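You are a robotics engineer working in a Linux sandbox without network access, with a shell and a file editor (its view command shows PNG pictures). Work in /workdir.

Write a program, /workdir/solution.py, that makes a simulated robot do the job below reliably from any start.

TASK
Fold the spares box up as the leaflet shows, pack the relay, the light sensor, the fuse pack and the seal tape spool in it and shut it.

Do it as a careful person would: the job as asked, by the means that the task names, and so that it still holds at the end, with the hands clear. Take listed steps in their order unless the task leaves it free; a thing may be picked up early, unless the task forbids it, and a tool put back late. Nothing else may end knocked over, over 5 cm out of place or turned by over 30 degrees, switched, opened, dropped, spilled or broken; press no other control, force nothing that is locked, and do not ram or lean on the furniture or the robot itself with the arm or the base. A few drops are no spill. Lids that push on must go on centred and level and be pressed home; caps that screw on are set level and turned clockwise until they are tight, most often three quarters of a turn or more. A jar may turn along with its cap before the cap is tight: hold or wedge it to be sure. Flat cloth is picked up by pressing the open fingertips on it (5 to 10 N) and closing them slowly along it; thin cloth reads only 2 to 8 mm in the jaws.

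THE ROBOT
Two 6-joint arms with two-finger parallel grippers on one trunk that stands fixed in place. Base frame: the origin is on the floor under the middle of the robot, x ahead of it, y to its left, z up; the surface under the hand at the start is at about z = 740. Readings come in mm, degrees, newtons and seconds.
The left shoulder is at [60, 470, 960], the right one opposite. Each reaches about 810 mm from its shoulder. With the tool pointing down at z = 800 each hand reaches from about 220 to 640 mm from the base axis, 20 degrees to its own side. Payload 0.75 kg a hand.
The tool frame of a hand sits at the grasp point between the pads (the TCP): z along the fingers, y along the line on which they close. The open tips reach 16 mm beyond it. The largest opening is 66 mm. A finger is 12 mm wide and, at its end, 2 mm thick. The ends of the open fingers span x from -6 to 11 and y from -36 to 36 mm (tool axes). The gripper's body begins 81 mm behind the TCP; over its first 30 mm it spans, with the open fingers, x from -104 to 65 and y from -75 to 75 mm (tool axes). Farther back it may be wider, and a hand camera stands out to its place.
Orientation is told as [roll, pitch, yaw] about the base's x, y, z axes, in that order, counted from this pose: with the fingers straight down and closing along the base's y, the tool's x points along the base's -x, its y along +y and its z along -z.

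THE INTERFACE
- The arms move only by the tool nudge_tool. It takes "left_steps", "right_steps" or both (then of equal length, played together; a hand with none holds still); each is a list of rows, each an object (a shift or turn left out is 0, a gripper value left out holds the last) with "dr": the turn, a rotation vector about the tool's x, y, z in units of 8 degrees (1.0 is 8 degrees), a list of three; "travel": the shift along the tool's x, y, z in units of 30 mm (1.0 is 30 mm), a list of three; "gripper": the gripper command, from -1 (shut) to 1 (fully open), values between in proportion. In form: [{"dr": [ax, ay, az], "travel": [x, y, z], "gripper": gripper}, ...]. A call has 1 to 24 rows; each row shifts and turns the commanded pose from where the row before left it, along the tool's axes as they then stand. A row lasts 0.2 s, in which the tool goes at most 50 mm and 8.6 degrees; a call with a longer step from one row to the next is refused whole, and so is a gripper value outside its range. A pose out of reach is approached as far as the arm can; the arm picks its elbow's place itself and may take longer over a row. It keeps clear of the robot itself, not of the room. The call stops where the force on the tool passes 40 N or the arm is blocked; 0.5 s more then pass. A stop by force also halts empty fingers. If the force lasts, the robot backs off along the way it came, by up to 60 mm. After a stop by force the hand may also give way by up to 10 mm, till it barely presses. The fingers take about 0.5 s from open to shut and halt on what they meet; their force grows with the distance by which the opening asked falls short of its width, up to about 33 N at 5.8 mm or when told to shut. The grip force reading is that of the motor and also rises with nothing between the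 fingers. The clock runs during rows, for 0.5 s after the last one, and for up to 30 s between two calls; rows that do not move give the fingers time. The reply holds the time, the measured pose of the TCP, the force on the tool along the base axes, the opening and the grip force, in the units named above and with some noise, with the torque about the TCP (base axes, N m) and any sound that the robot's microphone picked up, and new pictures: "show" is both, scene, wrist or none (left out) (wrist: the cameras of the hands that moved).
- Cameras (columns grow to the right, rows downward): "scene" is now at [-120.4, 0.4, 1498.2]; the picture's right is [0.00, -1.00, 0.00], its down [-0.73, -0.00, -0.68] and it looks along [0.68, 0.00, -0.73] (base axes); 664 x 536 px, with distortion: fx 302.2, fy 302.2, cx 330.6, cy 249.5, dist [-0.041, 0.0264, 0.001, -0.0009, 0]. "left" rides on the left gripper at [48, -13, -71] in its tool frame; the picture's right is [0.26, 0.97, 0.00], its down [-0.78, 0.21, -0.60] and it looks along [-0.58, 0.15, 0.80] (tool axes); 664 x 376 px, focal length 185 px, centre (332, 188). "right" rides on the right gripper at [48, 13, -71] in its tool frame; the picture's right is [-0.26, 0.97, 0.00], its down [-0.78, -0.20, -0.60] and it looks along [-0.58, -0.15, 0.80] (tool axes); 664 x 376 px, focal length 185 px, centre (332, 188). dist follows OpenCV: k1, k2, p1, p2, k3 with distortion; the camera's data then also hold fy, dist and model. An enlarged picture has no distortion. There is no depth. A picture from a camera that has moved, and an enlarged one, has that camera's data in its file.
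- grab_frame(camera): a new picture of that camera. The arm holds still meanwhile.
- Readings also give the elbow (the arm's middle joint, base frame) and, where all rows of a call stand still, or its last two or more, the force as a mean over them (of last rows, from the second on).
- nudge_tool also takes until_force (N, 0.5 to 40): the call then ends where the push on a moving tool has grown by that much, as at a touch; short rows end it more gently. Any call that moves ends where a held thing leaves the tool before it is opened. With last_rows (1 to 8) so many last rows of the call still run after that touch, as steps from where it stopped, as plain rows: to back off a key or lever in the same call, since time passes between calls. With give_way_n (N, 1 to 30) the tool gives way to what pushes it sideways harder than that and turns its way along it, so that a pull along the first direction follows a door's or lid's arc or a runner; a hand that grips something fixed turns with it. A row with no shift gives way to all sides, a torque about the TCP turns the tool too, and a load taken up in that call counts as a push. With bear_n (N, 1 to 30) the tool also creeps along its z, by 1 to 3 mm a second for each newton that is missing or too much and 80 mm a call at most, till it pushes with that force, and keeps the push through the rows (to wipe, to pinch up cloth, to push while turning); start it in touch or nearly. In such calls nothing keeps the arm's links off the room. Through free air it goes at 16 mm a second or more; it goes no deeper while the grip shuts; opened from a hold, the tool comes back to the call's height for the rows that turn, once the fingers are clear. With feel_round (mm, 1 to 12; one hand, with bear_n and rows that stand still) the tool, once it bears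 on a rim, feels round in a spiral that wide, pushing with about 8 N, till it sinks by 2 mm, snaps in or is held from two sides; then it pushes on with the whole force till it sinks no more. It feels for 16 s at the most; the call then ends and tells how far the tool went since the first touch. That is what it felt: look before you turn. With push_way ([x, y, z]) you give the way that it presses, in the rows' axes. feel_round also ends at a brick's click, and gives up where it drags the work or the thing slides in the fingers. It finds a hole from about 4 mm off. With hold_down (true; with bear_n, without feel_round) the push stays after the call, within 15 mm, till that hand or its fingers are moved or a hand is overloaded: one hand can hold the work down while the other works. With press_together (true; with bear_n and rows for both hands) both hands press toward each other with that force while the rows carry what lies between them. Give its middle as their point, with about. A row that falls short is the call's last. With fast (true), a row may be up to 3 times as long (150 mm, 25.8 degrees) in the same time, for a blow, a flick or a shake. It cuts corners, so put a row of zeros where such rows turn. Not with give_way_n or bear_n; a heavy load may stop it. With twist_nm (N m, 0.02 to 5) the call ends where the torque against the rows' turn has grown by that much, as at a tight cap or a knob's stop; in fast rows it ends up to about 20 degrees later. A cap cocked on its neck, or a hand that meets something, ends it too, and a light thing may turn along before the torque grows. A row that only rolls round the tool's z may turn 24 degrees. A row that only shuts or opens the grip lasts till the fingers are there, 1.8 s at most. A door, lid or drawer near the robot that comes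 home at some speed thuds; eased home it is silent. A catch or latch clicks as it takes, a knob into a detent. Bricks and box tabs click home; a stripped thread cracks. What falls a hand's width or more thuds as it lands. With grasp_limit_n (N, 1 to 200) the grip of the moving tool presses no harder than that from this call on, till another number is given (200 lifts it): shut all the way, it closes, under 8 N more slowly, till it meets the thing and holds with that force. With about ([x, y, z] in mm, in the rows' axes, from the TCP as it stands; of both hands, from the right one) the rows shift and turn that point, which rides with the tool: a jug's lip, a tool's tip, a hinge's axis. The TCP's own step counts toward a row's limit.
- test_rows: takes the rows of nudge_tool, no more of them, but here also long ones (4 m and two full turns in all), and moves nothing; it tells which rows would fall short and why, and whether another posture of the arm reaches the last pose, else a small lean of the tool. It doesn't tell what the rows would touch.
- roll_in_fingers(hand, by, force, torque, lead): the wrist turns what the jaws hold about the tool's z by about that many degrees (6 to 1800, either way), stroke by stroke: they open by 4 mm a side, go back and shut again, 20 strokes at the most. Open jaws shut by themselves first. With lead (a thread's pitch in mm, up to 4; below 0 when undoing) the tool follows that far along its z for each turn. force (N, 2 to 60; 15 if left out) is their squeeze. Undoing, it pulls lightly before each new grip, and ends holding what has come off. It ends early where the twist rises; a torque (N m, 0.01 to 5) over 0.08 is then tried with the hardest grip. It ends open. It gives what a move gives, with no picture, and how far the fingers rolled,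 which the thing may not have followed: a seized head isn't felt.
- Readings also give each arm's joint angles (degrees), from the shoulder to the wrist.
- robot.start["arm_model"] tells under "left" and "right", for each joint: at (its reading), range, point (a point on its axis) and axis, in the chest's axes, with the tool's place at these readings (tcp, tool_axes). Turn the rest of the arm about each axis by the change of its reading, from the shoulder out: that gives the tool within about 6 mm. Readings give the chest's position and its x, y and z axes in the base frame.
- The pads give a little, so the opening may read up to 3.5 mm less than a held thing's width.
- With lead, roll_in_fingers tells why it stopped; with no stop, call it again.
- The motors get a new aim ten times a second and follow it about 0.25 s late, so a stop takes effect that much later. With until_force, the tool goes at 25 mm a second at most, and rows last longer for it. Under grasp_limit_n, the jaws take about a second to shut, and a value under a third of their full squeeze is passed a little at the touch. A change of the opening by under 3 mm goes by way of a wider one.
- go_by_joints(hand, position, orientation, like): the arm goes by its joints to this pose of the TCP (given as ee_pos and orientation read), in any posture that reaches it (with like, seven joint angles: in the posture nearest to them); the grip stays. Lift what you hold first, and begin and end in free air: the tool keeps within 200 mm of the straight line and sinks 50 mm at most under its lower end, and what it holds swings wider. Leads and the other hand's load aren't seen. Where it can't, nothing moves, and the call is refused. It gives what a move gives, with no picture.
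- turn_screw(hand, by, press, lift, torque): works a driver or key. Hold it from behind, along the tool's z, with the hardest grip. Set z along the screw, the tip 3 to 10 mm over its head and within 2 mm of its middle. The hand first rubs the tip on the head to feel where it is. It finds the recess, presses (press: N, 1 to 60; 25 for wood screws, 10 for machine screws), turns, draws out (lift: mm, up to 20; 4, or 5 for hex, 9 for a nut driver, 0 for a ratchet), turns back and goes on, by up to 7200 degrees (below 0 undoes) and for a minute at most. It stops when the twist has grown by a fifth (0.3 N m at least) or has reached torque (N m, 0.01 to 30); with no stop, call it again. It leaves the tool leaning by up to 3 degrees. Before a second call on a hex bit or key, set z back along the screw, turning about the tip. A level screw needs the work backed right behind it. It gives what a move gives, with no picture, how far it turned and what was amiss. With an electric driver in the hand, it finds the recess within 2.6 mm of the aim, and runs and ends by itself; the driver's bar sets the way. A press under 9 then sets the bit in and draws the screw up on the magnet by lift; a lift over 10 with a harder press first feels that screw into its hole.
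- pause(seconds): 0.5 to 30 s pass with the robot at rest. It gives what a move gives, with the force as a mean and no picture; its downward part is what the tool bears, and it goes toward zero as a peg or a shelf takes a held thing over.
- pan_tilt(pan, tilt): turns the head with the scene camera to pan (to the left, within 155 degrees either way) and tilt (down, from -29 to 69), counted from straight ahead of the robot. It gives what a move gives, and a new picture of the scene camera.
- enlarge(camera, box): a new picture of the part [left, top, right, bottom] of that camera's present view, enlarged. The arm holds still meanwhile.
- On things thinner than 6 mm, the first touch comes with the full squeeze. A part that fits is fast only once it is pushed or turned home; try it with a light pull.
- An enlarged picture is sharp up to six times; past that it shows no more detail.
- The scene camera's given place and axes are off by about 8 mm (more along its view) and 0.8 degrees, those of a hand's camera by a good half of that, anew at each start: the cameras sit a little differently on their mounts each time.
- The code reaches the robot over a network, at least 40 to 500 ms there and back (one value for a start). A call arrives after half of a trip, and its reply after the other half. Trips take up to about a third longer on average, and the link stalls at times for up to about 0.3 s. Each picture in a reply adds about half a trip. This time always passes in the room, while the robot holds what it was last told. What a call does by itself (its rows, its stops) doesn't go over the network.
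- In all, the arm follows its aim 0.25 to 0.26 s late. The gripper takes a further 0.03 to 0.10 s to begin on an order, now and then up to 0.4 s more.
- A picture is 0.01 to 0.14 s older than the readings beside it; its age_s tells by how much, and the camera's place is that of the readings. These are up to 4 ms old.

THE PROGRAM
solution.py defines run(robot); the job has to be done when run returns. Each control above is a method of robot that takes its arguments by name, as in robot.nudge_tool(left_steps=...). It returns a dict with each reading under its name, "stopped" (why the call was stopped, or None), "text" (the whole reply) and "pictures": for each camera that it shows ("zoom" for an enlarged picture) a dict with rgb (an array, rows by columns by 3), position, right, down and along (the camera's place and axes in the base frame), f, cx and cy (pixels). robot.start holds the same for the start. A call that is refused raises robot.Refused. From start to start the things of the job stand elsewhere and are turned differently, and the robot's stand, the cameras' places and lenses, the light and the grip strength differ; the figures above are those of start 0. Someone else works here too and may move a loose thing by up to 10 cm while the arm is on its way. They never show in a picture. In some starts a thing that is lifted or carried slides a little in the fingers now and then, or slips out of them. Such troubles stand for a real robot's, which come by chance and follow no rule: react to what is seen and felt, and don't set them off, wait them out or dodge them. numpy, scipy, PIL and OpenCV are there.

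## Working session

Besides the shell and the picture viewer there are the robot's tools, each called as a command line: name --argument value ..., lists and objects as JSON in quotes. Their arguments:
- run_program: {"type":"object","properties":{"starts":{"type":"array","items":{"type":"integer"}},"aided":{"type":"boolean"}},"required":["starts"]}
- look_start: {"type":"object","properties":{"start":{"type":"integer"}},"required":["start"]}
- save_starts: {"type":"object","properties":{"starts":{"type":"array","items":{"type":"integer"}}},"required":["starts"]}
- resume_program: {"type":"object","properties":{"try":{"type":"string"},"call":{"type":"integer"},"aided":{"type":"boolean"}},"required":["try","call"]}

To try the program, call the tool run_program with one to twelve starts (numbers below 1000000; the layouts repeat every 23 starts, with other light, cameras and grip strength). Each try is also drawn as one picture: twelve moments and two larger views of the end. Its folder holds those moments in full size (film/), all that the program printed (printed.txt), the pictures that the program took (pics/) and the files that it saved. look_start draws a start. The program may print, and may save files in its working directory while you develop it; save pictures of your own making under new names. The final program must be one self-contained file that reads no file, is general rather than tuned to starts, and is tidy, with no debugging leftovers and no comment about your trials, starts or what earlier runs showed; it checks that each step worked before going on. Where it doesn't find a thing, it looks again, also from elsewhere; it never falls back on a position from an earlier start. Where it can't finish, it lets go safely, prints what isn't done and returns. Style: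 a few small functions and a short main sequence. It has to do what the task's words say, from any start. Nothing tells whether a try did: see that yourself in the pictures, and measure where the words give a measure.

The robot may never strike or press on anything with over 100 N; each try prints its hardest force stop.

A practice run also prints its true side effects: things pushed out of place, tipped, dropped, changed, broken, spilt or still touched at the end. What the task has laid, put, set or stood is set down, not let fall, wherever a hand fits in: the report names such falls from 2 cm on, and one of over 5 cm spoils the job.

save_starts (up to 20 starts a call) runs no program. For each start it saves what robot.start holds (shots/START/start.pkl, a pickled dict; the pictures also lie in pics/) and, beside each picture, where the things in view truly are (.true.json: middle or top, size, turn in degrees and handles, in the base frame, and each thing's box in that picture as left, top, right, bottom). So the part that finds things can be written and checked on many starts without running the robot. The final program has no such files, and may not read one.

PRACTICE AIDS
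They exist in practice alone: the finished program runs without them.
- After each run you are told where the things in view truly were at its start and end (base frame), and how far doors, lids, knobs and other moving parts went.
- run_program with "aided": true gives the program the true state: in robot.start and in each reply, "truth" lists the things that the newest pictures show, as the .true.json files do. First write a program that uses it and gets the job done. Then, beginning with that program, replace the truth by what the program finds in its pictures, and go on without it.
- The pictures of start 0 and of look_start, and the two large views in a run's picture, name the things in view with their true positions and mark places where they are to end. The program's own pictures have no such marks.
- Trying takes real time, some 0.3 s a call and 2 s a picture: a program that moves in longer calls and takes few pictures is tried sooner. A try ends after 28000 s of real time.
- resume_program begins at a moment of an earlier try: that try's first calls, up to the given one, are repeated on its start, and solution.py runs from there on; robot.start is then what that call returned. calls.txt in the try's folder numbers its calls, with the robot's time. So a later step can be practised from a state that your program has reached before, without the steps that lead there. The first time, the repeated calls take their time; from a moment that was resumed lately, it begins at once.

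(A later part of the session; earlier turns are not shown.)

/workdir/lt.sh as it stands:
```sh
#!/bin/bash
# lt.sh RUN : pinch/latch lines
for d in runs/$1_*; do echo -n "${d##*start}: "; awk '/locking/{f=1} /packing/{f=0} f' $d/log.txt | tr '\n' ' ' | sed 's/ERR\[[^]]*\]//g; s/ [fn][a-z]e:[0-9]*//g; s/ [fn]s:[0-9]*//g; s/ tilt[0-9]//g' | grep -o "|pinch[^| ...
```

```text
truly, parts that move: spares box front wall turns from 90 (shut) to 0 (open) degrees: -0 at the start, -0 to 91.3 on the way, 89.4 at the end; spares box wall top turns from 90 (shut) to 0 (open) degrees: -0 at the start, -0 to 97.6 on the way, 92.5 at the end; spares box right front ear turns from 90 (shut) to 0 (open) degrees: -0 at the start, -71.9 to 165.8 on the way, 89.6 at the end; spares box inner wall turns from 90 (shut) to 0 (open) degrees: 0 at the start, 0 to 109.5 on the way, 86.7 at the end; spares box right side turns from 90 (shut) to 0 (open) degrees: 0 at the start, 0 to 160 on the way, 89.7 at the end; spares box left front ear turns from 90 (shut) to 0 (open) degrees: -0 at the start, -40 to 165.1 on the way, 89.6 at the end; spares box left side turns from 90 (shut) to 0 (open) degrees: 0 at the start, 0 to 150.5 on the way, 89.6 at the end; spares box back wall turns from 90 (shut) to 0 (open) degrees: -0 at the start, -0.9 to 90.5 on the way, 87.5 at the end
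517 The box is folded, packed and shut.
517 calls 1018 s

start 87: the program ran to its end; ended at 1082 s after 550 calls; force stops 0; side effects: none; picture: runs/091_start87/film.png
truly, at the start (base frame, mm): spares box middle [378.0, -135.0, 741.0], turned 34.0 degrees; relay middle [360.0, 236.0, 750.0], turned 7.0 degrees; spares box inside top [377.0, -134.0, 743.0], turned 34.0 degrees; light sensor middle [615.0, 314.0, 749.0], turned 77.0 degrees; fuse pack middle [635.0, -327.0, 749.0], turned 28.0 degrees; seal tape spool middle [370.0, -454.0, 748.0], turned 42.0 degrees; spares box right lid wing middle [355.0, 78.0, 741.0], turned to 0.0 degrees (shut 90.0, open 0.0); spares box lid middle [274.0, 19.0, 741.0], turned to -0.0 degrees (shut 90.0, open 0.0); spares box lid flap middle [225.0, 90.0, 741.0], turned to 0.0 degrees (shut 90.0, open 0.0); spares box right back ear middle [416.0, 6.0, 741.0], turned to 0.0 degrees (shut 90.0, open 0.0); spares box back wall middle [324.0, -56.0, 741.0], turned to -0.0 degrees (shut 90.0, open 0.0); spares box left front ear middle [341.0, -278.0, 741.0], turned to -0.0 degrees (shut 90.0, open 0.0); spares box front wall middle [432.0, -214.0, 741.0], turned to -0.0 degrees (shut 90.0, open 0.0); spares box wall top middle [447.0, -237.0, 741.0], turned to -0.0 degrees (shut 90.0, open 0.0); spares box inner wall middle [462.0, -259.0, 741.0], turned to -0.0 degrees (shut 90.0, open 0.0); spares box left side middle [286.0, -197.0, 741.0], turned to 0.0 degrees (shut 90.0, open 0.0)
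truly, at the end (base frame, mm): spares box middle [423.0, -10.0, 741.0], turned -9.0 degrees; relay middle [417.0, -26.0, 753.0], turned 75.0 degrees; spares box inside top [423.0, -8.0, 743.0], turned -9.0 degrees; light sensor middle [376.0, -15.0, 752.0], turned 82.0 degrees; fuse pack middle [459.0, -36.0, 752.0], turned 80.0 degrees; seal tape spool middle [420.0, 26.0, 751.0], turned 64.0 degrees; spares box wall top middle [412.0, -77.0, 790.0], turned to 89.7 degrees (shut 90.0, open 0.0); spares box left front ear middle [355.0, -68.0, 766.0], turned to 89.6 degrees (shut 90.0, open 0.0); spares box front wall middle [411.0, -81.0, 766.0], turned to 89.4 degrees (shut 90.0, open 0.0); spares box left back ear middle [375.0, 66.0, 766.0], turned to 92.0 degrees (shut 90.0, open 0.0); spares box lid flap middle [413.0, -69.0, 770.0], turned to 87.3 degrees (shut 90.0, open 0.0); spares box inner wall middle [412.0, -73.0, 766.0], turned to 89.5 degrees (shut 90.0, open 0.0); spares box back wall middle [434.0, 62.0, 766.0], turned to 87.6 degrees (shut 90.0, open 0.0); spares box lid middle [424.0, -3.0, 790.0], turned to 92.3 degrees (shut 90.0, open 0.0); spares box left lid wing middle [345.0, 7.0, 772.0], turned to 98.0 degrees (shut 90.0, open 0.0); spares box left side middle [337.0, 4.0, 766.0], turned to 89.9 degrees (shut 90.0, open 0.0)
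truly, parts that move: spares box right lid wing turns from 90 (shut) to 0 (open) degrees: 0 at the start, 0 to 172 on the way, 102.8 at the end; spares box lid turns from 90 (shut) to 0 (open) degrees: -0 at the start, -2.4 to 93 on the way, 92.3 at the end; spares box lid flap turns from 90 (shut) to 0 (open) degrees: 0 at the start, 0 to 139 on the way, 87.3 at the end; spares box right back ear turns from 90 (shut) to 0 (open) degrees: 0 at the start, -57 to 164.5 on the way, 95.7 at the end; spares box back wall turns from 90 (shut) to 0 (open) degrees: -0 at the start, -1.2 to 90.7 on the way, 87.6 at the end; spares box left front ear turns from 90 (shut) to 0 (open) degrees: -0 at the start, -72.6 to 164.4 on the way, 89.6 at the end; spares box front wall turns from 90 (shut) to 0 (open) degrees: -0 at the start, -0 to 91.3 on the way, 89.4 at the end; spares box wall top turns from 90 (shut) to 0 (open) degrees: -0 at the start, -0 to 97.6 on the way, 89.7 at the end
296 packing the relay: no grasp of it is found
303 packing the relay: not yet
340 packing the fuse pack: stopped in row 1 (right hand): the held thing left the tool; the commanded pose is now the measured one
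346 packing the fuse pack: not yet
550 The box is folded, packed and shut.
550 calls 1076 s

start 64: the program ran to its end; ended at 1001 s after 518 calls; force stops 0; side effects: none; picture: runs/091_start64/film.png
truly, at the start (base frame, mm): spares box middle [378.0, -135.0, 741.0], turned 34.0 degrees; relay middle [360.0, 236.0, 750.0], turned 7.0 degrees; spares box inside top [377.0, -134.0, 743.0], turned 34.0 degrees; light sensor middle [615.0, 314.0, 749.0], turned 77.0 degrees; fuse pack middle [635.0, -327.0, 749.0], turned 28.0 degrees; seal tape spool middle [370.0, -454.0, 748.0], turned 42.0 degrees; spares box left front ear middle [341.0, -278.0, 741.0], turned to -0.0 degrees (shut 90.0, open 0.0); spares box inner wall middle [462.0, -259.0, 741.0], turned to -0.0 degrees (shut 90.0, open 0.0); spares box wall top middle [447.0, -237.0, 741.0], turned to -0.0 degrees (shut 90.0, open 0.0); spares box front wall middle [432.0, -214.0, 741.0], turned to -0.0 degrees (shut 90.0, open 0.0); spares box left side middle [286.0, -197.0, 741.0], turned to 0.0 degrees (shut 90.0, open 0.0); spares box right front ear middle [524.0, -154.0, 741.0], turned to -0.0 degrees (shut 90.0, open 0.0); spares box lid flap middle [225.0, 90.0, 741.0], turned to 0.0 degrees (shut 90.0, open 0.0); spares box lid middle [274.0, 19.0, 741.0], turned to -0.0 degrees (shut 90.0, open 0.0); spares box right lid wing middle [355.0, 78.0, 741.0], turned to 0.0 degrees (shut 90.0, open 0.0); spares box right side middle [470.0, -73.0, 741.0], turned to -0.0 degrees (shut 90.0, open 0.0)
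truly, at the end (base frame, mm): spares box middle [423.0, -11.0, 741.0], turned -11.0 degrees; relay middle [421.0, -30.0, 753.0], turned 85.0 degrees; spares box inside top [424.0, -10.0, 743.0], turned -11.0 degrees; light sensor middle [375.0, -15.0, 752.0], turned 80.0 degrees; fuse pack middle [458.0, -37.0, 752.0], turned 77.0 degrees; seal tape spool middle [421.0, 25.0, 751.0], turned 63.0 degrees; spares box wall top middle [410.0, -79.0, 789.0], turned to 93.5 degrees (shut 90.0, open 0.0); spares box left front ear middle [354.0, -67.0, 766.0], turned to 89.6 degrees (shut 90.0, open 0.0); spares box front wall middle [409.0, -82.0, 766.0], turned to 89.4 degrees (shut 90.0, open 0.0); spares box left back ear middle [378.0, 66.0, 766.0], turned to 91.7 degrees (shut 90.0, open 0.0); spares box inner wall middle [411.0, -75.0, 765.0], turned to 85.6 degrees (shut 90.0, open 0.0); spares box lid flap middle [412.0, -70.0, 767.0], turned to 86.3 degrees (shut 90.0, open 0.0); spares box back wall middle [438.0, 60.0, 766.0], turned to 87.6 degrees (shut 90.0, open 0.0); spares box lid middle [425.0, -5.0, 788.0], turned to 93.4 degrees (shut 90.0, open 0.0); spares box left lid wing middle [346.0, 8.0, 770.0], turned to 98.1 degrees (shut 90.0, open 0.0); spares box left side middle [339.0, 6.0, 766.0], turned to 89.8 degrees (shut 90.0, open 0.0)
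truly, parts that move: spares box left front ear turns from 90 (shut) to 0 (open) degrees: -0 at the start, -73 to 165.1 on the way, 89.6 at the end; spares box inner wall turns from 90 (shut) to 0 (open) degrees: -0 at the start, -0 to 109.4 on the way, 85.6 at the end; spares box wall top turns from 90 (shut) to 0 (open) degrees: -0 at the start, -0 to 97.3 on the way, 93.5 at the end; spares box front wall turns from 90 (shut) to 0 (open) degrees: -0 at the start, -0 to 91.3 on the way, 89.4 at the end; spares box left side turns from 90 (shut) to 0 (open) degrees: 0 at the start, 0 to 160.3 on the way, 89.8 at the end; spares box right front ear turns from 90 (shut) to 0 (open) degrees: -0 at the start, -54.4 to 164.7 on the way, 89.6 at the end; spares box lid flap turns from 90 (shut) to 0 (open) degrees: 0 at the start, 0 to 134.1 on the way, 86.3 at the end; spares box lid turns from 90 (shut) to 0 (open) degrees: -0 at the start, -1.1 to 93.6 on the way, 93.4 at the end
518 The box is folded, packed and shut.
518 calls 996 s

start 65: the program ran to its end; ended at 964 s after 515 calls; force stops 1, the hardest at 40 N; side effects: none; picture: runs/091_start65/film.png
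truly, at the start (base frame, mm): spares box middle [421.0, 35.0, 741.0], turned 173.0 degrees; relay middle [395.0, 363.0, 750.0], turned -28.0 degrees; spares box inside top [421.0, 33.0, 743.0], turned 173.0 degrees; light sensor middle [548.0, 375.0, 749.0], turned -155.0 degrees; fuse pack middle [286.0, -350.0, 749.0], turned 38.0 degrees; seal tape spool middle [447.0, -420.0, 748.0], turned -107.0 degrees; spares box right lid wing middle [299.0, -141.0, 741.0], turned to 0.0 degrees (shut 90.0, open 0.0); spares box lid middle [399.0, -150.0, 741.0], turned to -0.0 degrees (shut 90.0, open 0.0); spares box right front ear middle [323.0, 144.0, 741.0], turned to -0.0 degrees (shut 90.0, open 0.0); spares box right back ear middle [300.0, -47.0, 741.0], turned to 0.0 degrees (shut 90.0, open 0.0); spares box back wall middle [410.0, -60.0, 741.0], turned to -0.0 degrees (shut 90.0, open 0.0); spares box right side middle [311.0, 48.0, 741.0], turned to 0.0 degrees (shut 90.0, open 0.0); spares box lid flap middle [389.0, -236.0, 741.0], turned to 0.0 degrees (shut 90.0, open 0.0); spares box front wall middle [433.0, 130.0, 741.0], turned to -0.0 degrees (shut 90.0, open 0.0); spares box wall top middle [436.0, 157.0, 741.0], turned to -0.0 degrees (shut 90.0, open 0.0); spares box inner wall middle [439.0, 184.0, 741.0], turned to 0.0 degrees (shut 90.0, open 0.0)
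truly, at the end (base frame, mm): spares box middle [417.0, 14.0, 741.0], turned -170.0 degrees; spares box inside top [418.0, 12.0, 743.0], turned -170.0 degrees; light sensor middle [452.0, 44.0, 752.0], turned 101.0 degrees; spares box wall top middle [406.0, 82.0, 789.0], turned to 92.4 degrees (shut 90.0, open 0.0); spares box right front ear middle [349.0, 72.0, 766.0], turned to 89.6 degrees (shut 90.0, open 0.0); spares box front wall middle [405.0, 85.0, 766.0], turned to 89.4 degrees (shut 90.0, open 0.0); spares box right back ear middle [370.0, -63.0, 766.0], turned to 90.6 degrees (shut 90.0, open 0.0); spares box inner wall middle [406.0, 78.0, 766.0], turned to 86.7 degrees (shut 90.0, open 0.0); spares box lid flap middle [407.0, 73.0, 768.0], turned to 86.4 degrees (shut 90.0, open 0.0); spares box back wall middle [430.0, -57.0, 766.0], turned to 87.5 degrees (shut 90.0, open 0.0); spares box lid middle [418.0, 7.0, 789.0], turned to 93.2 degrees (shut 90.0, open 0.0); spares box right lid wing middle [339.0, -4.0, 771.0], turned to 96.3 degrees (shut 90.0, open 0.0); spares box right side middle [332.0, -1.0, 766.0], turned to 89.7 degrees (shut 90.0, open 0.0); spares box left lid wing middle [495.0, 23.0, 771.0], turned to 102.6 degrees (shut 90.0, open 0.0)
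truly, parts that move: spares box right lid wing turns from 90 (shut) to 0 (open) degrees: 0 at the start, 0 to 162.4 on the way, 96.3 at the end; spares box lid turns from 90 (shut) to 0 (open) degrees: -0 at the start, -3.7 to 93.6 on the way, 93.2 at the end; spares box right front ear turns from 90 (shut) to 0 (open) degrees: -0 at the start, -71.1 to 168.1 on the way, 89.6 at the end; spares box right back ear turns from 90 (shut) to 0 (open) degrees: 0 at the start, -76 to 167.5 on the way, 90.6 at the end; spares box back wall turns from 90 (shut) to 0 (open) degrees: -0 at the start, -1.4 to 90.5 on the way, 87.5 at the end; spares box right side turns from 90 (shut) to 0 (open) degrees: 0 at the start, 0 to 160 on the way, 89.7 at the end; spares box lid flap turns from 90 (shut) to 0 (open) degrees: 0 at the start, 0 to 135.1 on the way, 86.4 at the end; spares box front wall turns from 90 (shut) to 0 (open) degrees: -0 at the start, -0 to 91.3 on the way, 89.4 at the end
275 locking the front wall: stopped in row 4 (right hand): the force on the tool passed its limit at 40 N
515 The box is folded, packed and shut.
515 calls 958 s

start 57: the program ran to its end; ended at 972 s after 510 calls; force stops 0; side effects: none; picture: runs/091_start57/film.png
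truly, at the start (base frame, mm): spares box middle [414.0, 5.0, 741.0], turned 163.0 degrees; relay middle [508.0, 255.0, 750.0], turned 112.0 degrees; spares box inside top [414.0, 3.0, 743.0], turned 163.0 degrees; light sensor middle [640.0, 257.0, 749.0], turned -124.0 degrees; fuse pack middle [353.0, -353.0, 749.0], turned -75.0 degrees; seal tape spool middle [621.0, -285.0, 748.0], turned 146.0 degrees; spares box lid middle [361.0, -174.0, 741.0], turned to -0.0 degrees (shut 90.0, open 0.0); spares box right lid wing middle [264.0, -148.0, 741.0], turned to 0.0 degrees (shut 90.0, open 0.0); spares box back wall middle [387.0, -87.0, 741.0], turned to -0.0 degrees (shut 90.0, open 0.0); spares box right back ear middle [281.0, -55.0, 741.0], turned to 0.0 degrees (shut 90.0, open 0.0); spares box right front ear middle [336.0, 130.0, 741.0], turned to -0.0 degrees (shut 90.0, open 0.0); spares box lid flap middle [336.0, -256.0, 741.0], turned to 0.0 degrees (shut 90.0, open 0.0); spares box right side middle [308.0, 36.0, 741.0], turned to 0.0 degrees (shut 90.0, open 0.0); spares box left lid wing middle [456.0, -205.0, 741.0], turned to 0.0 degrees (shut 90.0, open 0.0); spares box wall top middle [449.0, 123.0, 741.0], turned to -0.0 degrees (shut 90.0, open 0.0); spares box front wall middle [442.0, 96.0, 741.0], turned to -0.0 degrees (shut 90.0, open 0.0)
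truly, at the end (base frame, mm): spares box middle [414.0, 10.0, 741.0], turned -170.0 degrees; spares box inside top [415.0, 8.0, 743.0], turned -170.0 degrees; light sensor middle [451.0, 24.0, 752.0], turned -82.0 degrees; fuse pack middle [370.0, 15.0, 752.0], turned -83.0 degrees; seal tape spool middle [421.0, -22.0, 751.0], turned -116.0 degrees; spares box wall top middle [403.0, 77.0, 790.0], turned to 86.9 degrees (shut 90.0, open 0.0); spares box right front ear middle [346.0, 68.0, 766.0], turned to 89.6 degrees (shut 90.0, open 0.0); spares box front wall middle [402.0, 81.0, 766.0], turned to 89.4 degrees (shut 90.0, open 0.0); spares box right back ear middle [367.0, -67.0, 766.0], turned to 91.0 degrees (shut 90.0, open 0.0); spares box inner wall middle [404.0, 74.0, 766.0], turned to 92.2 degrees (shut 90.0, open 0.0); spares box lid flap middle [404.0, 69.0, 764.0], turned to 84.8 degrees (shut 90.0, open 0.0); spares box back wall middle [426.0, -62.0, 766.0], turned to 87.7 degrees (shut 90.0, open 0.0); spares box lid middle [416.0, 3.0, 787.0], turned to 94.9 degrees (shut 90.0, open 0.0); spares box right lid wing middle [336.0, -8.0, 768.0], turned to 96.7 degrees (shut 90.0, open 0.0); spares box right side middle [329.0, -5.0, 766.0], turned to 89.8 degrees (shut 90.0, open 0.0); spares box left back ear middle [484.0, -47.0, 766.0], turned to 90.4 degrees (shut 90.0, open 0.0)
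truly, parts that move: spares box lid turns from 90 (shut) to 0 (open) degrees: -0 at the start, -0.8 to 95.2 on the way, 94.9 at the end; spares box right lid wing turns from 90 (shut) to 0 (open) degrees: 0 at the start, 0 to 162.8 on the way, 96.7 at the end; spares box back wall turns from 90 (shut) to 0 (open) degrees: -0 at the start, -1.2 to 87.7 on the way, 87.7 at the end; spares box right back ear turns from 90 (shut) to 0 (open) degrees: 0 at the start, -76.1 to 166.9 on the way, 91 at the end; spares box right front ear turns from 90 (shut) to 0 (open) degrees: -0 at the start, -72.6 to 164.4 on the way, 89.6 at the end; spares box lid flap turns from 90 (shut) to 0 (open) degrees: 0 at the start, 0 to 139.8 on the way, 84.8 at the end; spares box right side turns from 90 (shut) to 0 (open) degrees: 0 at the start, 0 to 160.1 on the way, 89.8 at the end; spares box left lid wing turns from 90 (shut) to 0 (open) degrees: 0 at the start, 0 to 172 on the way, 102.7 at the end
510 The box is folded, packed and shut.
510 calls 966 s
```

```bash
cd /workdir && ls && ./lt.sh 091 | head -150
```

```text
an1.py
an2.py
an3.py
an4.py
an5.py
an6.py
an7.py
an8.py
an9.py
col.py
cur.py
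dev
ears.pkl
ed.py
edges.pkl
ev.py
geo.py
h.pkl
hd.py
hd2.py
held.pkl
home.pkl
items.py
jut.py
lay.pkl
lay.py
lk.py
locked.pkl
log.pkl
lt.sh
m1.txt
m2.txt
mer.pkl
mer.py
mer2.py
mer3.py
mer4.py
mk.sh
mk2.sh
mock.py
mont.py
ov.py
pc.py
pics
pnp.pkl
raised.pkl
rect.py
runs
s19.pkl
s19b.pkl
sat.py
sat2.py
sat3.py
sel.py
shots
sides.pkl
solution.py
src
src_076
src_077
src_083
st.py
start0
sv.py
t1.py
t2.py
t3.py
top.py
tri.py
tv.py
wings.pkl
49: |pinch20 e6,5,-2 F2 iw:77 wt:87 |loose14.4/6 e4,1,-1 F2 iw:100 wt:72 |top e1,-3,3 F36 
      |pinch8 e2,0,-4 F1 iw:109 wt:71 |loose9.0/8 e2,-1,-3 F0 CLICK |top e3,-1,1 F35 iw:88 wt:92 
56: |pinch18 e5,4,-1 F1 iw:89 wt:79 |loose9.1/7 e3,0,-1 F-1 iw:108 wt:73 CLICK |top e0,0,1 F37 iw:86 wt:95 
57: |pinch17 e5,4,-1 F4 iw:90 wt:78 |loose8.7/6 e2,0,-1 F2 iw:108 wt:72 CLICK |top e0,-1,1 F38 iw:89 wt:92 
64: |pinch17 e7,4,-1 F1 iw:90 wt:78 |loose9.0/7 e3,-1,-2 F0 iw:109 wt:71 CLICK |top e1,4,-11 F34 iw:99 wt:81 
65: |pinch8 e3,-1,-1 F-1 iw:110 wt:71 |loose8.7/8 e2,-2,-1 F-1 CLICK [locking the front wall: stopped in row 4 (right hand): the force
78: |pinch24 e9,3,-7 F0 iw:108 wt:49 |loose23.2/7 e2,-4,-6 F0 iw:112 wt:46 [locking the front wall: stopped in row 4 (right hand): the
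      |pinch8 e4,-1,-6 F0 iw:111 wt:70 |loose8.9/8 e2,-2,-6 F0 CLICK |top e2,-1,1 F37 iw:87 wt:93 
81: |pinch8 e4,0,-1 F2 iw:109 wt:71 |loose8.8/8 e3,0,-1 F1 CLICK |top e0,-1,-1 F35 iw:89 wt:91 
83: |pinch18 e5,4,-1 F2 iw:87 wt:80 |loose8.9/7 e2,-1,-1 F-1 iw:109 wt:71 CLICK |top e0,-1,0 F37 iw:88 wt:93 
87: |pinch8 e6,1,-1 F1 iw:110 wt:70 |loose8.7/9 e2,-2,-1 F2 CLICK |top e0,-1,-2 F36 iw:86 wt:95 
88: |pinch20 e4,6,0 F1 iw:81 wt:84 |loose8.4/16 e2,2,0 F2 iw:110 wt:71 CLICK |top e2,0,-2 F38 iw:90 wt:90 
```

```bash
cd /workdir && cat src/a.py
```

```text
"""Fold the spares box, pack the four spares in it and shut it.

Lengths are in mm, angles in degrees, forces in newtons. Box coordinates start under the middle
of the box's floor: u runs towards the robot, v towards the lid and w upwards.
"""
from collections import namedtuple
from functools import partial
from itertools import cycle, product

import cv2
import numpy as np
from scipy.ndimage import map_coordinates
from scipy.optimize import least_squares, minimize
from scipy.spatial.transform import Rotation


class Trouble(Exception):
    """A move or a check went wrong; the step can be tried again."""


class Refusal(Trouble):
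    """The robot would not make a move, and stands as before."""


class Unfinished(Exception):
    """A step has used up its tries."""


# ---------------------------------------------------------------- geometry

def vec(*values):
    return np.array(values, float)


TABLE = 740.0
ZERO, U, V, UP, DOWN = vec(0, 0, 0), vec(1, 0, 0), vec(0, 1, 0), vec(0, 0, 1), vec(0, 0, -1)
norm = np.linalg.norm


def turn(axis, angle=1.0):
    """Matrix of the turn about an axis, or of a rotation vector."""
    return cv2.Rodrigues(np.radians(axis * angle))[0]


def turn_vector(matrix):
    return Rotation.from_matrix(matrix).as_rotvec(degrees=True)


def wrap(angle):
    return (angle + 180) % 360 - 180


def bearing(direction):
    return np.degrees(np.arctan2(direction[1], direction[0]))


def slant(tilt, towards):
    """The direction that leans from straight down by tilt towards a bearing."""
    return turn(UP, towards) @ turn(V, -tilt) @ DOWN


def tool_axes(z, x):
    """Tool axes with the fingers along z and the camera as nearly towards x as can be."""
    x = x - z * (x @ z)
    x = x / norm(x)
    return np.stack([x, np.cross(z, x), z], 1)


def leaning(tilt, towards):
    """Tool axes for leaning fingers that close level, with the camera underneath."""
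    return tool_axes(slant(tilt, towards), turn(UP, towards) @ -U)


# The point between the fingertips, the tool's axes, the force to exert and the jaws' opening.
Pose = namedtuple("Pose", "tip axes push gap", defaults=(ZERO, 0.0))


def raised(pose, height):
    return pose._replace(tip=pose.tip + UP * height, push=ZERO)


def between(a, b, t):
    """The pose a share t of the way from a to b; the opening changes in steps of over 3 mm."""
    steps = max(1, int(abs(b.gap - a.gap) / 3.3))
    return Pose(a.tip + (b.tip - a.tip) * t, a.axes @ turn(turn_vector(a.axes.T @ b.axes), t),
                a.push + (b.push - a.push) * t, a.gap + (b.gap - a.gap) * round(steps * t) / steps)


def rows_between(a, b, step):
    """Number of rows that keeps shift, turn and change of force gentle."""
    turning = norm(turn_vector(a.axes.T @ b.axes)) / 6 + norm(b.push - a.push) / 4.5
    return int(np.ceil(max(1, norm(b.tip - a.tip) / step, turning) - 1e-6))


# ---------------------------------------------------------------- arms

class Arm:
    """Kinematics of one arm, with the sag, friction and give of its soft joints."""

    LOW, HIGH = vec(-175, -104, 2, -175, -105, -175), vec(175, 70, 178, 175, 126, 175)
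    GIVE = vec(.9, .3, .3, 1.5, .5, 4) / 1000     # degrees per N mm
    UPPER, FORE, HAND = vec(59.55, 0, 300), 300, 216
    TIP = vec(0, 0, 16)                           # fingertips, from the robot's grasp point
    UPRIGHT = np.diag([-1., 1, -1])
    # The outermost points of the gripper's body, its camera and the wrist, from the fingertips.
    HULL = vec((15, 75, -112), (-15, 75, -112), (15, -75, -112), (-15, -75, -112), (-104, 0, -116), (65, 0, -100),
               (40, 0, -216), (-40, 0, -216), (0, 40, -216), (0, -40, -216))

    def __init__(self, name, side):
        self.name, self.side = name, side
        self.shoulder = vec(60, 470 * side, 960)
        self.signs = vec(-1, 1, 1, -1, 1, -1) if side > 0 else np.ones(6)
        self.rest = Pose(vec(330, 260 * side, 1090), self.UPRIGHT)
        self.errors = np.zeros(15)   # joint offsets, camera shift, camera turn, base shift
        self.goal = self.rest
        self.joints = self.heading = self.command = None
        self.loaded = False

    def chain(self, q):
        """Points on the joints' axes, those axes, the tip and the tool's axes."""
        base = turn(UP, q[0])
        upper = base @ turn(V, q[1])
        fore = upper @ turn(V, q[2])
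        twist = fore @ turn(UP, q[3])
        tool = twist @ turn(V, q[4]) @ turn(UP, q[5])
        elbow = self.shoulder + upper @ self.UPPER
        wrist = elbow + fore[:, 2] * self.FORE
        return (np.array([self.shoulder, self.shoulder, elbow, wrist, wrist, wrist]),
                np.array([UP, base[:, 1], base[:, 1], fore[:, 2], twist[:, 1], tool[:, 2]]),
                wrist + tool[:, 2] * self.HAND, tool)

    def jacobian(self, q):
        points, axes, tip, _ = self.chain(q)
        return np.hstack([np.cross(axes, tip - points), axes]).T

    def true_place(self, q, errors=None):
        """Where tip and tool axes really are when the joints read q."""
        errors = self.errors if errors is None else errors
        tip, axes = self.chain(q + errors[:6])[2:]
        return tip + errors[12:], axes

    def camera(self, q, mount, errors=None):
        """Where the hand's camera really is, and its axes, from its nominal place on the tool."""
        errors = self.errors if errors is None else errors
        tip, axes = self.true_place(q, errors)
        return tip + axes @ (mount[0] + errors[6:9]), axes @ turn(errors[9:12]) @ mount[1]

    def postures(self, pose):
        """Both sets of joint readings that give a pose; none if it is out of reach."""
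        wrist = pose.tip - self.errors[12:] - pose.axes[:, 2] * self.HAND - self.shoulder
        a, b, d = norm(self.UPPER), self.FORE, norm(wrist)
        if d >= a + b:
            return []
        pan, slope = bearing(wrist), np.degrees(np.arccos(wrist[2] / d))
        upper = slope - np.degrees(np.arccos((a * a + d * d - b * b) / (2 * a * d))
                                   + np.arctan2(self.UPPER[0], self.UPPER[2]))
        fore = slope + np.degrees(np.arccos((b * b + d * d - a * a) / (2 * b * d)))
        m = (turn(UP, pan) @ turn(V, fore)).T @ pose.axes
        twist, roll = bearing(m[:, 2]), bearing((-m[2, 0], m[2, 1]))
        bend = np.degrees(np.arccos(np.clip(m[2, 2], -1, 1)))
        return [vec(pan, upper, fore - upper, *wrap(q)) - self.errors[:6]
                for q in (vec(twist, bend, roll), vec(twist + 180, -bend, roll + 180))]

    def margin(self, q):
        """Degrees to the nearest joint limit or to a straight wrist."""
        return min((q - self.LOW).min(), (self.HIGH - q).min(), abs(q[4]) - 5)

    def nearest(self, pose, q):
        return min(self.postures(pose), key=lambda p: np.abs(p - q).sum(), default=None)

    def plan(self, poses):
        """The margin left along a path, and the posture to start it in."""
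        path = list(poses[:1])
        for a, b in zip(poses, poses[1:]):
            n = rows_between(a._replace(push=ZERO), b._replace(push=ZERO), 40)
            path += [between(a, b, (i + 1) / n) for i in range(n)]
        best = -90, None
        for flipped, first in enumerate(self.postures(path[0])):
            q, room = first, 15
            for pose in path:
                before, q = q, self.nearest(pose, q)
                if q is None:
                    return -90, None
                room = min(room, self.margin(q), 35 - np.abs(q - before).max())
            if room - 3 * flipped > best[0]:
                best = room - 3 * flipped, first
        return best

    def lag(self, q):
        """How far the joints come to rest from their command, through weight and friction."""
        _, axes, _, tool = self.chain(q)
        upper, fore = np.sin(np.radians([q[1] + 11.2, q[1] + q[2]]))
        hand = axes @ np.cross(tool[:, 2], DOWN)
        sag = vec(0, .63 * upper + .78 * fore + .22 * hand[1], .59 * fore + .2 * hand[1],
                  .4 * hand[3], .4 * hand[4], 0)
        return sag - vec(.2, .4 + .5 * upper, .47, .18, .17, .24) * self.heading

    def aim_at(self, q, pose):
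        """Note and return the command (grasp point, axes) under which the arm settles at q."""
        give = self.GIVE * (self.jacobian(q)[:3].T @ pose.push)
        tip, axes = self.chain(q - self.lag(q) + give)[2:]
        self.joints, self.goal, self.command = q, pose, (tip - axes @ self.TIP, axes)
        return self.command

    def row_to(self, pose):
        """The next row of nudge_tool."""
        q = self.nearest(pose, self.joints)
        if q is None or (q < self.LOW).any() or (q > self.HIGH).any():
            raise Trouble(f"the {self.name} arm does not reach")
        self.heading = np.clip(self.heading + (q - self.joints) / .12, -1, 1)
        (point, axes), gap = self.command, self.goal.gap
        new_point, new_axes = self.aim_at(q, pose)
        row = {"travel": list(axes.T @ (new_point - point) / 30),
               "dr": list(turn_vector(axes.T @ new_axes) / 8)}
        return row if pose.gap == gap else dict(row, gripper=pose.gap / 33 - 1)

    def read(self, reply):
        """The joint readings, sharpened by the reading of the tool's pose."""
        axes = Rotation.from_euler("xyz", reply[self.name + "_orientation"], degrees=True)
        axes = axes.as_matrix() @ self.UPRIGHT
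        tip = reply[self.name + "_ee_pos"] + axes @ self.TIP
        q = np.delete(reply[self.name + "_joint angles"], 2) * self.signs
        weights = vec(1, 1, 1, 150, 150, 150)
        for _ in range(2):
            now, now_axes = self.chain(q)[2:]
            miss = np.r_[tip - now, np.radians(turn_vector(axes @ now_axes.T))] * weights
            jac = np.radians(self.jacobian(q)) * weights[:, None]
            q = q + np.linalg.solve(jac.T @ jac + .05 * np.eye(6), jac.T @ miss)
        return q

    def restart(self, reply):
        """Take the command to be where the arm now stands, as the robot does after a stop."""
        self.joints, self.heading = self.read(reply), np.zeros(6)
        tip, axes = self.chain(self.joints)[2:]
        self.command = tip - axes @ self.TIP, axes
        self.goal = Pose(*self.true_place(self.joints), ZERO, self.goal.gap)


class Hands:
    """Moves the two arms and keeps the robot's latest readings."""

    def __init__(self, robot):
        self.robot, self.reply = robot, robot.start
        self.arms = Arm("left", 1), Arm("right", -1)
        self.clicks = 0
        for arm in self.arms:
            arm.goal = arm.goal._replace(gap=66)
            arm.restart(self.reply)

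    def call(self, control, **arguments):
        try:
            self.reply = getattr(self.robot, control)(**arguments)
        except self.robot.Refused as why:
            raise Refusal(f"refused: {why}") from why
        self.clicks += self.reply["text"].count("click")
        if self.reply["stopped"]:
            raise Trouble(self.reply["stopped"].split(" (the readings")[0])

    def other(self, arm):
        return self.arms[arm is self.arms[0]]

    def tip(self, arm):
        return arm.true_place(arm.read(self.reply))[0]

    def gap(self, arm):
        return self.reply[arm.name + "_finger_gap"]

    def move(self, ways, step=12, rest=0, **options):
        """Lead each arm in ways through its poses along straight lines, all in step."""
        rows = {arm: [] for arm in ways}
        for poses in zip(*ways.values()):
            n = max(rows_between(arm.goal, pose, step) for arm, pose in zip(ways, poses))
            for arm, pose in zip(ways, poses):
                start = arm.goal
                rows[arm] += [arm.row_to(between(start, pose, (i + 1) / n)) for i in range(n)]
        rows = {arm.name + "_steps": steps + [{}] * rest for arm, steps in rows.items()}
        for i in range(0, max(map(len, rows.values())), 24):
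            self.call("nudge_tool", **options, **{name: steps[i:i + 24] for name, steps in rows.items()})

    def go(self, arm, *poses, **pace):
        self.move({arm: poses}, **pace)

    def grip(self, arm, gap):
        """Set the jaws' opening and return what they then measure."""
        if gap != arm.goal.gap:
            self.go(arm, arm.goal._replace(gap=gap), rest=3)
        return self.gap(arm)

    def lift(self, arm, height=80):
        self.go(arm, raised(arm.goal, 0), raised(arm.goal, height), step=20)

    def travel(self, arm, *poses):
        """Go by the joints to the first pose, in a posture from which the others can follow.

        Where that would swing the hand low, it goes by way of its resting place.
        """
        room, q = arm.plan(poses)
        if room < 0:
            raise Trouble(f"the {arm.name} arm does not reach")
        heights = [arm.chain(joints)[2][2] for joints in np.linspace(arm.joints, q, 12)]
        if min(heights) < min(heights[0] - 15, heights[-1] - 15, TABLE + 100):
            self.swing(arm, arm.rest, arm.plan([arm.rest])[1])
        self.swing(arm, poses[0], q)
        self.grip(arm, poses[0].gap)

    def swing(self, arm, pose, q):
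        arm.heading = np.clip((q - arm.joints) / 2, -1, 1)
        point, axes = arm.aim_at(q, pose._replace(gap=arm.goal.gap))
        angles = Rotation.from_matrix(axes @ arm.UPRIGHT).as_euler("xyz", degrees=True)
        self.call("go_by_joints", hand=arm.name, position=list(point), orientation=list(angles),
                  like=list(np.insert(q * arm.signs, 2, 0)))

    def hover(self, arm, *poses, height=80):
        self.travel(arm, raised(poses[0], height), *poses)

    def part(self):
        """Draw the hands some way towards their resting places, so that each has room to turn."""
        ways = {}
        for arm in self.arms:
            way = arm.rest.tip - arm.goal.tip
            pose = arm.goal._replace(tip=arm.goal.tip + way * 60 / max(norm(way), 60))
            q = arm.nearest(pose, arm.joints)
            if q is not None and arm.margin(q) > 2 and np.abs(q - arm.joints).max() < 40:
                ways[arm] = [pose]
        if ways:
            self.move(ways, step=20)

    def park(self):
        """Take both hands, the higher one first, out of the scene camera's way."""
        if norm(self.arms[0].goal.tip - self.arms[1].goal.tip) < 200:
            self.part()
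        for arm in sorted(self.arms, key=lambda arm: -arm.goal.tip[2]):
            if norm(arm.goal.tip - arm.rest.tip) > 1:
                self.travel(arm, arm.rest._replace(gap=arm.goal.gap))

    def press(self, arm, force):
        """Push down harder or softer till the hand reads that force."""
        for _ in range(4):
            missing = force - self.reply[arm.name + "_contact_force"][2]
            if abs(missing) < 1.5:
                break
            self.go(arm, arm.goal._replace(push=arm.goal.push + DOWN * missing), rest=1)

    def work(self, arm, *poses, **pace):
        """Move one hand while the other, which holds the box down, braces against its push."""
        holder = self.other(arm)
        braced = [holder.goal._replace(push=vec(*-pose.push[:2] / 2, holder.goal.push[2]))
                  for pose in poses]
        self.move({arm: poses, holder: braced}, **pace)

    def trace(self, arm, poses, step, most):
        """Work through poses one by one, learning the push that keeps the tip on them."""
        extra = ZERO
        for pose in poses:
            push = pose.push + extra
            push = push * min(1, most / (norm(push) + 1e-6))
            self.work(arm, pose._replace(push=push), step=step)
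            jac = arm.jacobian(arm.joints)[:3]
            softness = np.radians(jac * arm.GIVE) @ jac.T + .3 * np.eye(3)
            more = .7 * np.linalg.solve(softness, pose.tip - self.tip(arm))
            extra = push - pose.push + more * min(1, 4 / (norm(more) + 1e-6))

    def recover(self):
        for _ in range(3):
            try:
                self.let_go()
                return self.park()
            except Trouble as why:
                print(f"letting go: {why}")
        raise Unfinished("getting the hands clear")

    def let_go(self):
        """After trouble: set down what is carried, open pinching jaws and rise clear."""
        for arm in self.arms:
            arm.restart(self.reply)
        for arm in self.arms:
            if self.gap(arm) > 1.5:
                if arm.loaded:
                    self.set_down(arm)
                gap = min(66, self.gap(arm) + (12 if arm.loaded else 36))
                self.go(arm, arm.goal._replace(gap=gap), rest=3, grasp_limit_n=200)
            arm.loaded = False
            if arm.goal.tip[2] < TABLE + 100:
                self.lift(arm, TABLE + 110 - arm.goal.tip[2])

    def set_down(self, arm):
        """Lower the hand till what it carries touches something."""
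        way = arm.goal.axes.T @ DOWN * (arm.goal.tip[2] - TABLE - 4) / 24 / 30
        self.reply = self.robot.nudge_tool(until_force=8, **{arm.name + "_steps": [{"travel": list(way)}] * 24})
        arm.restart(self.reply)
```

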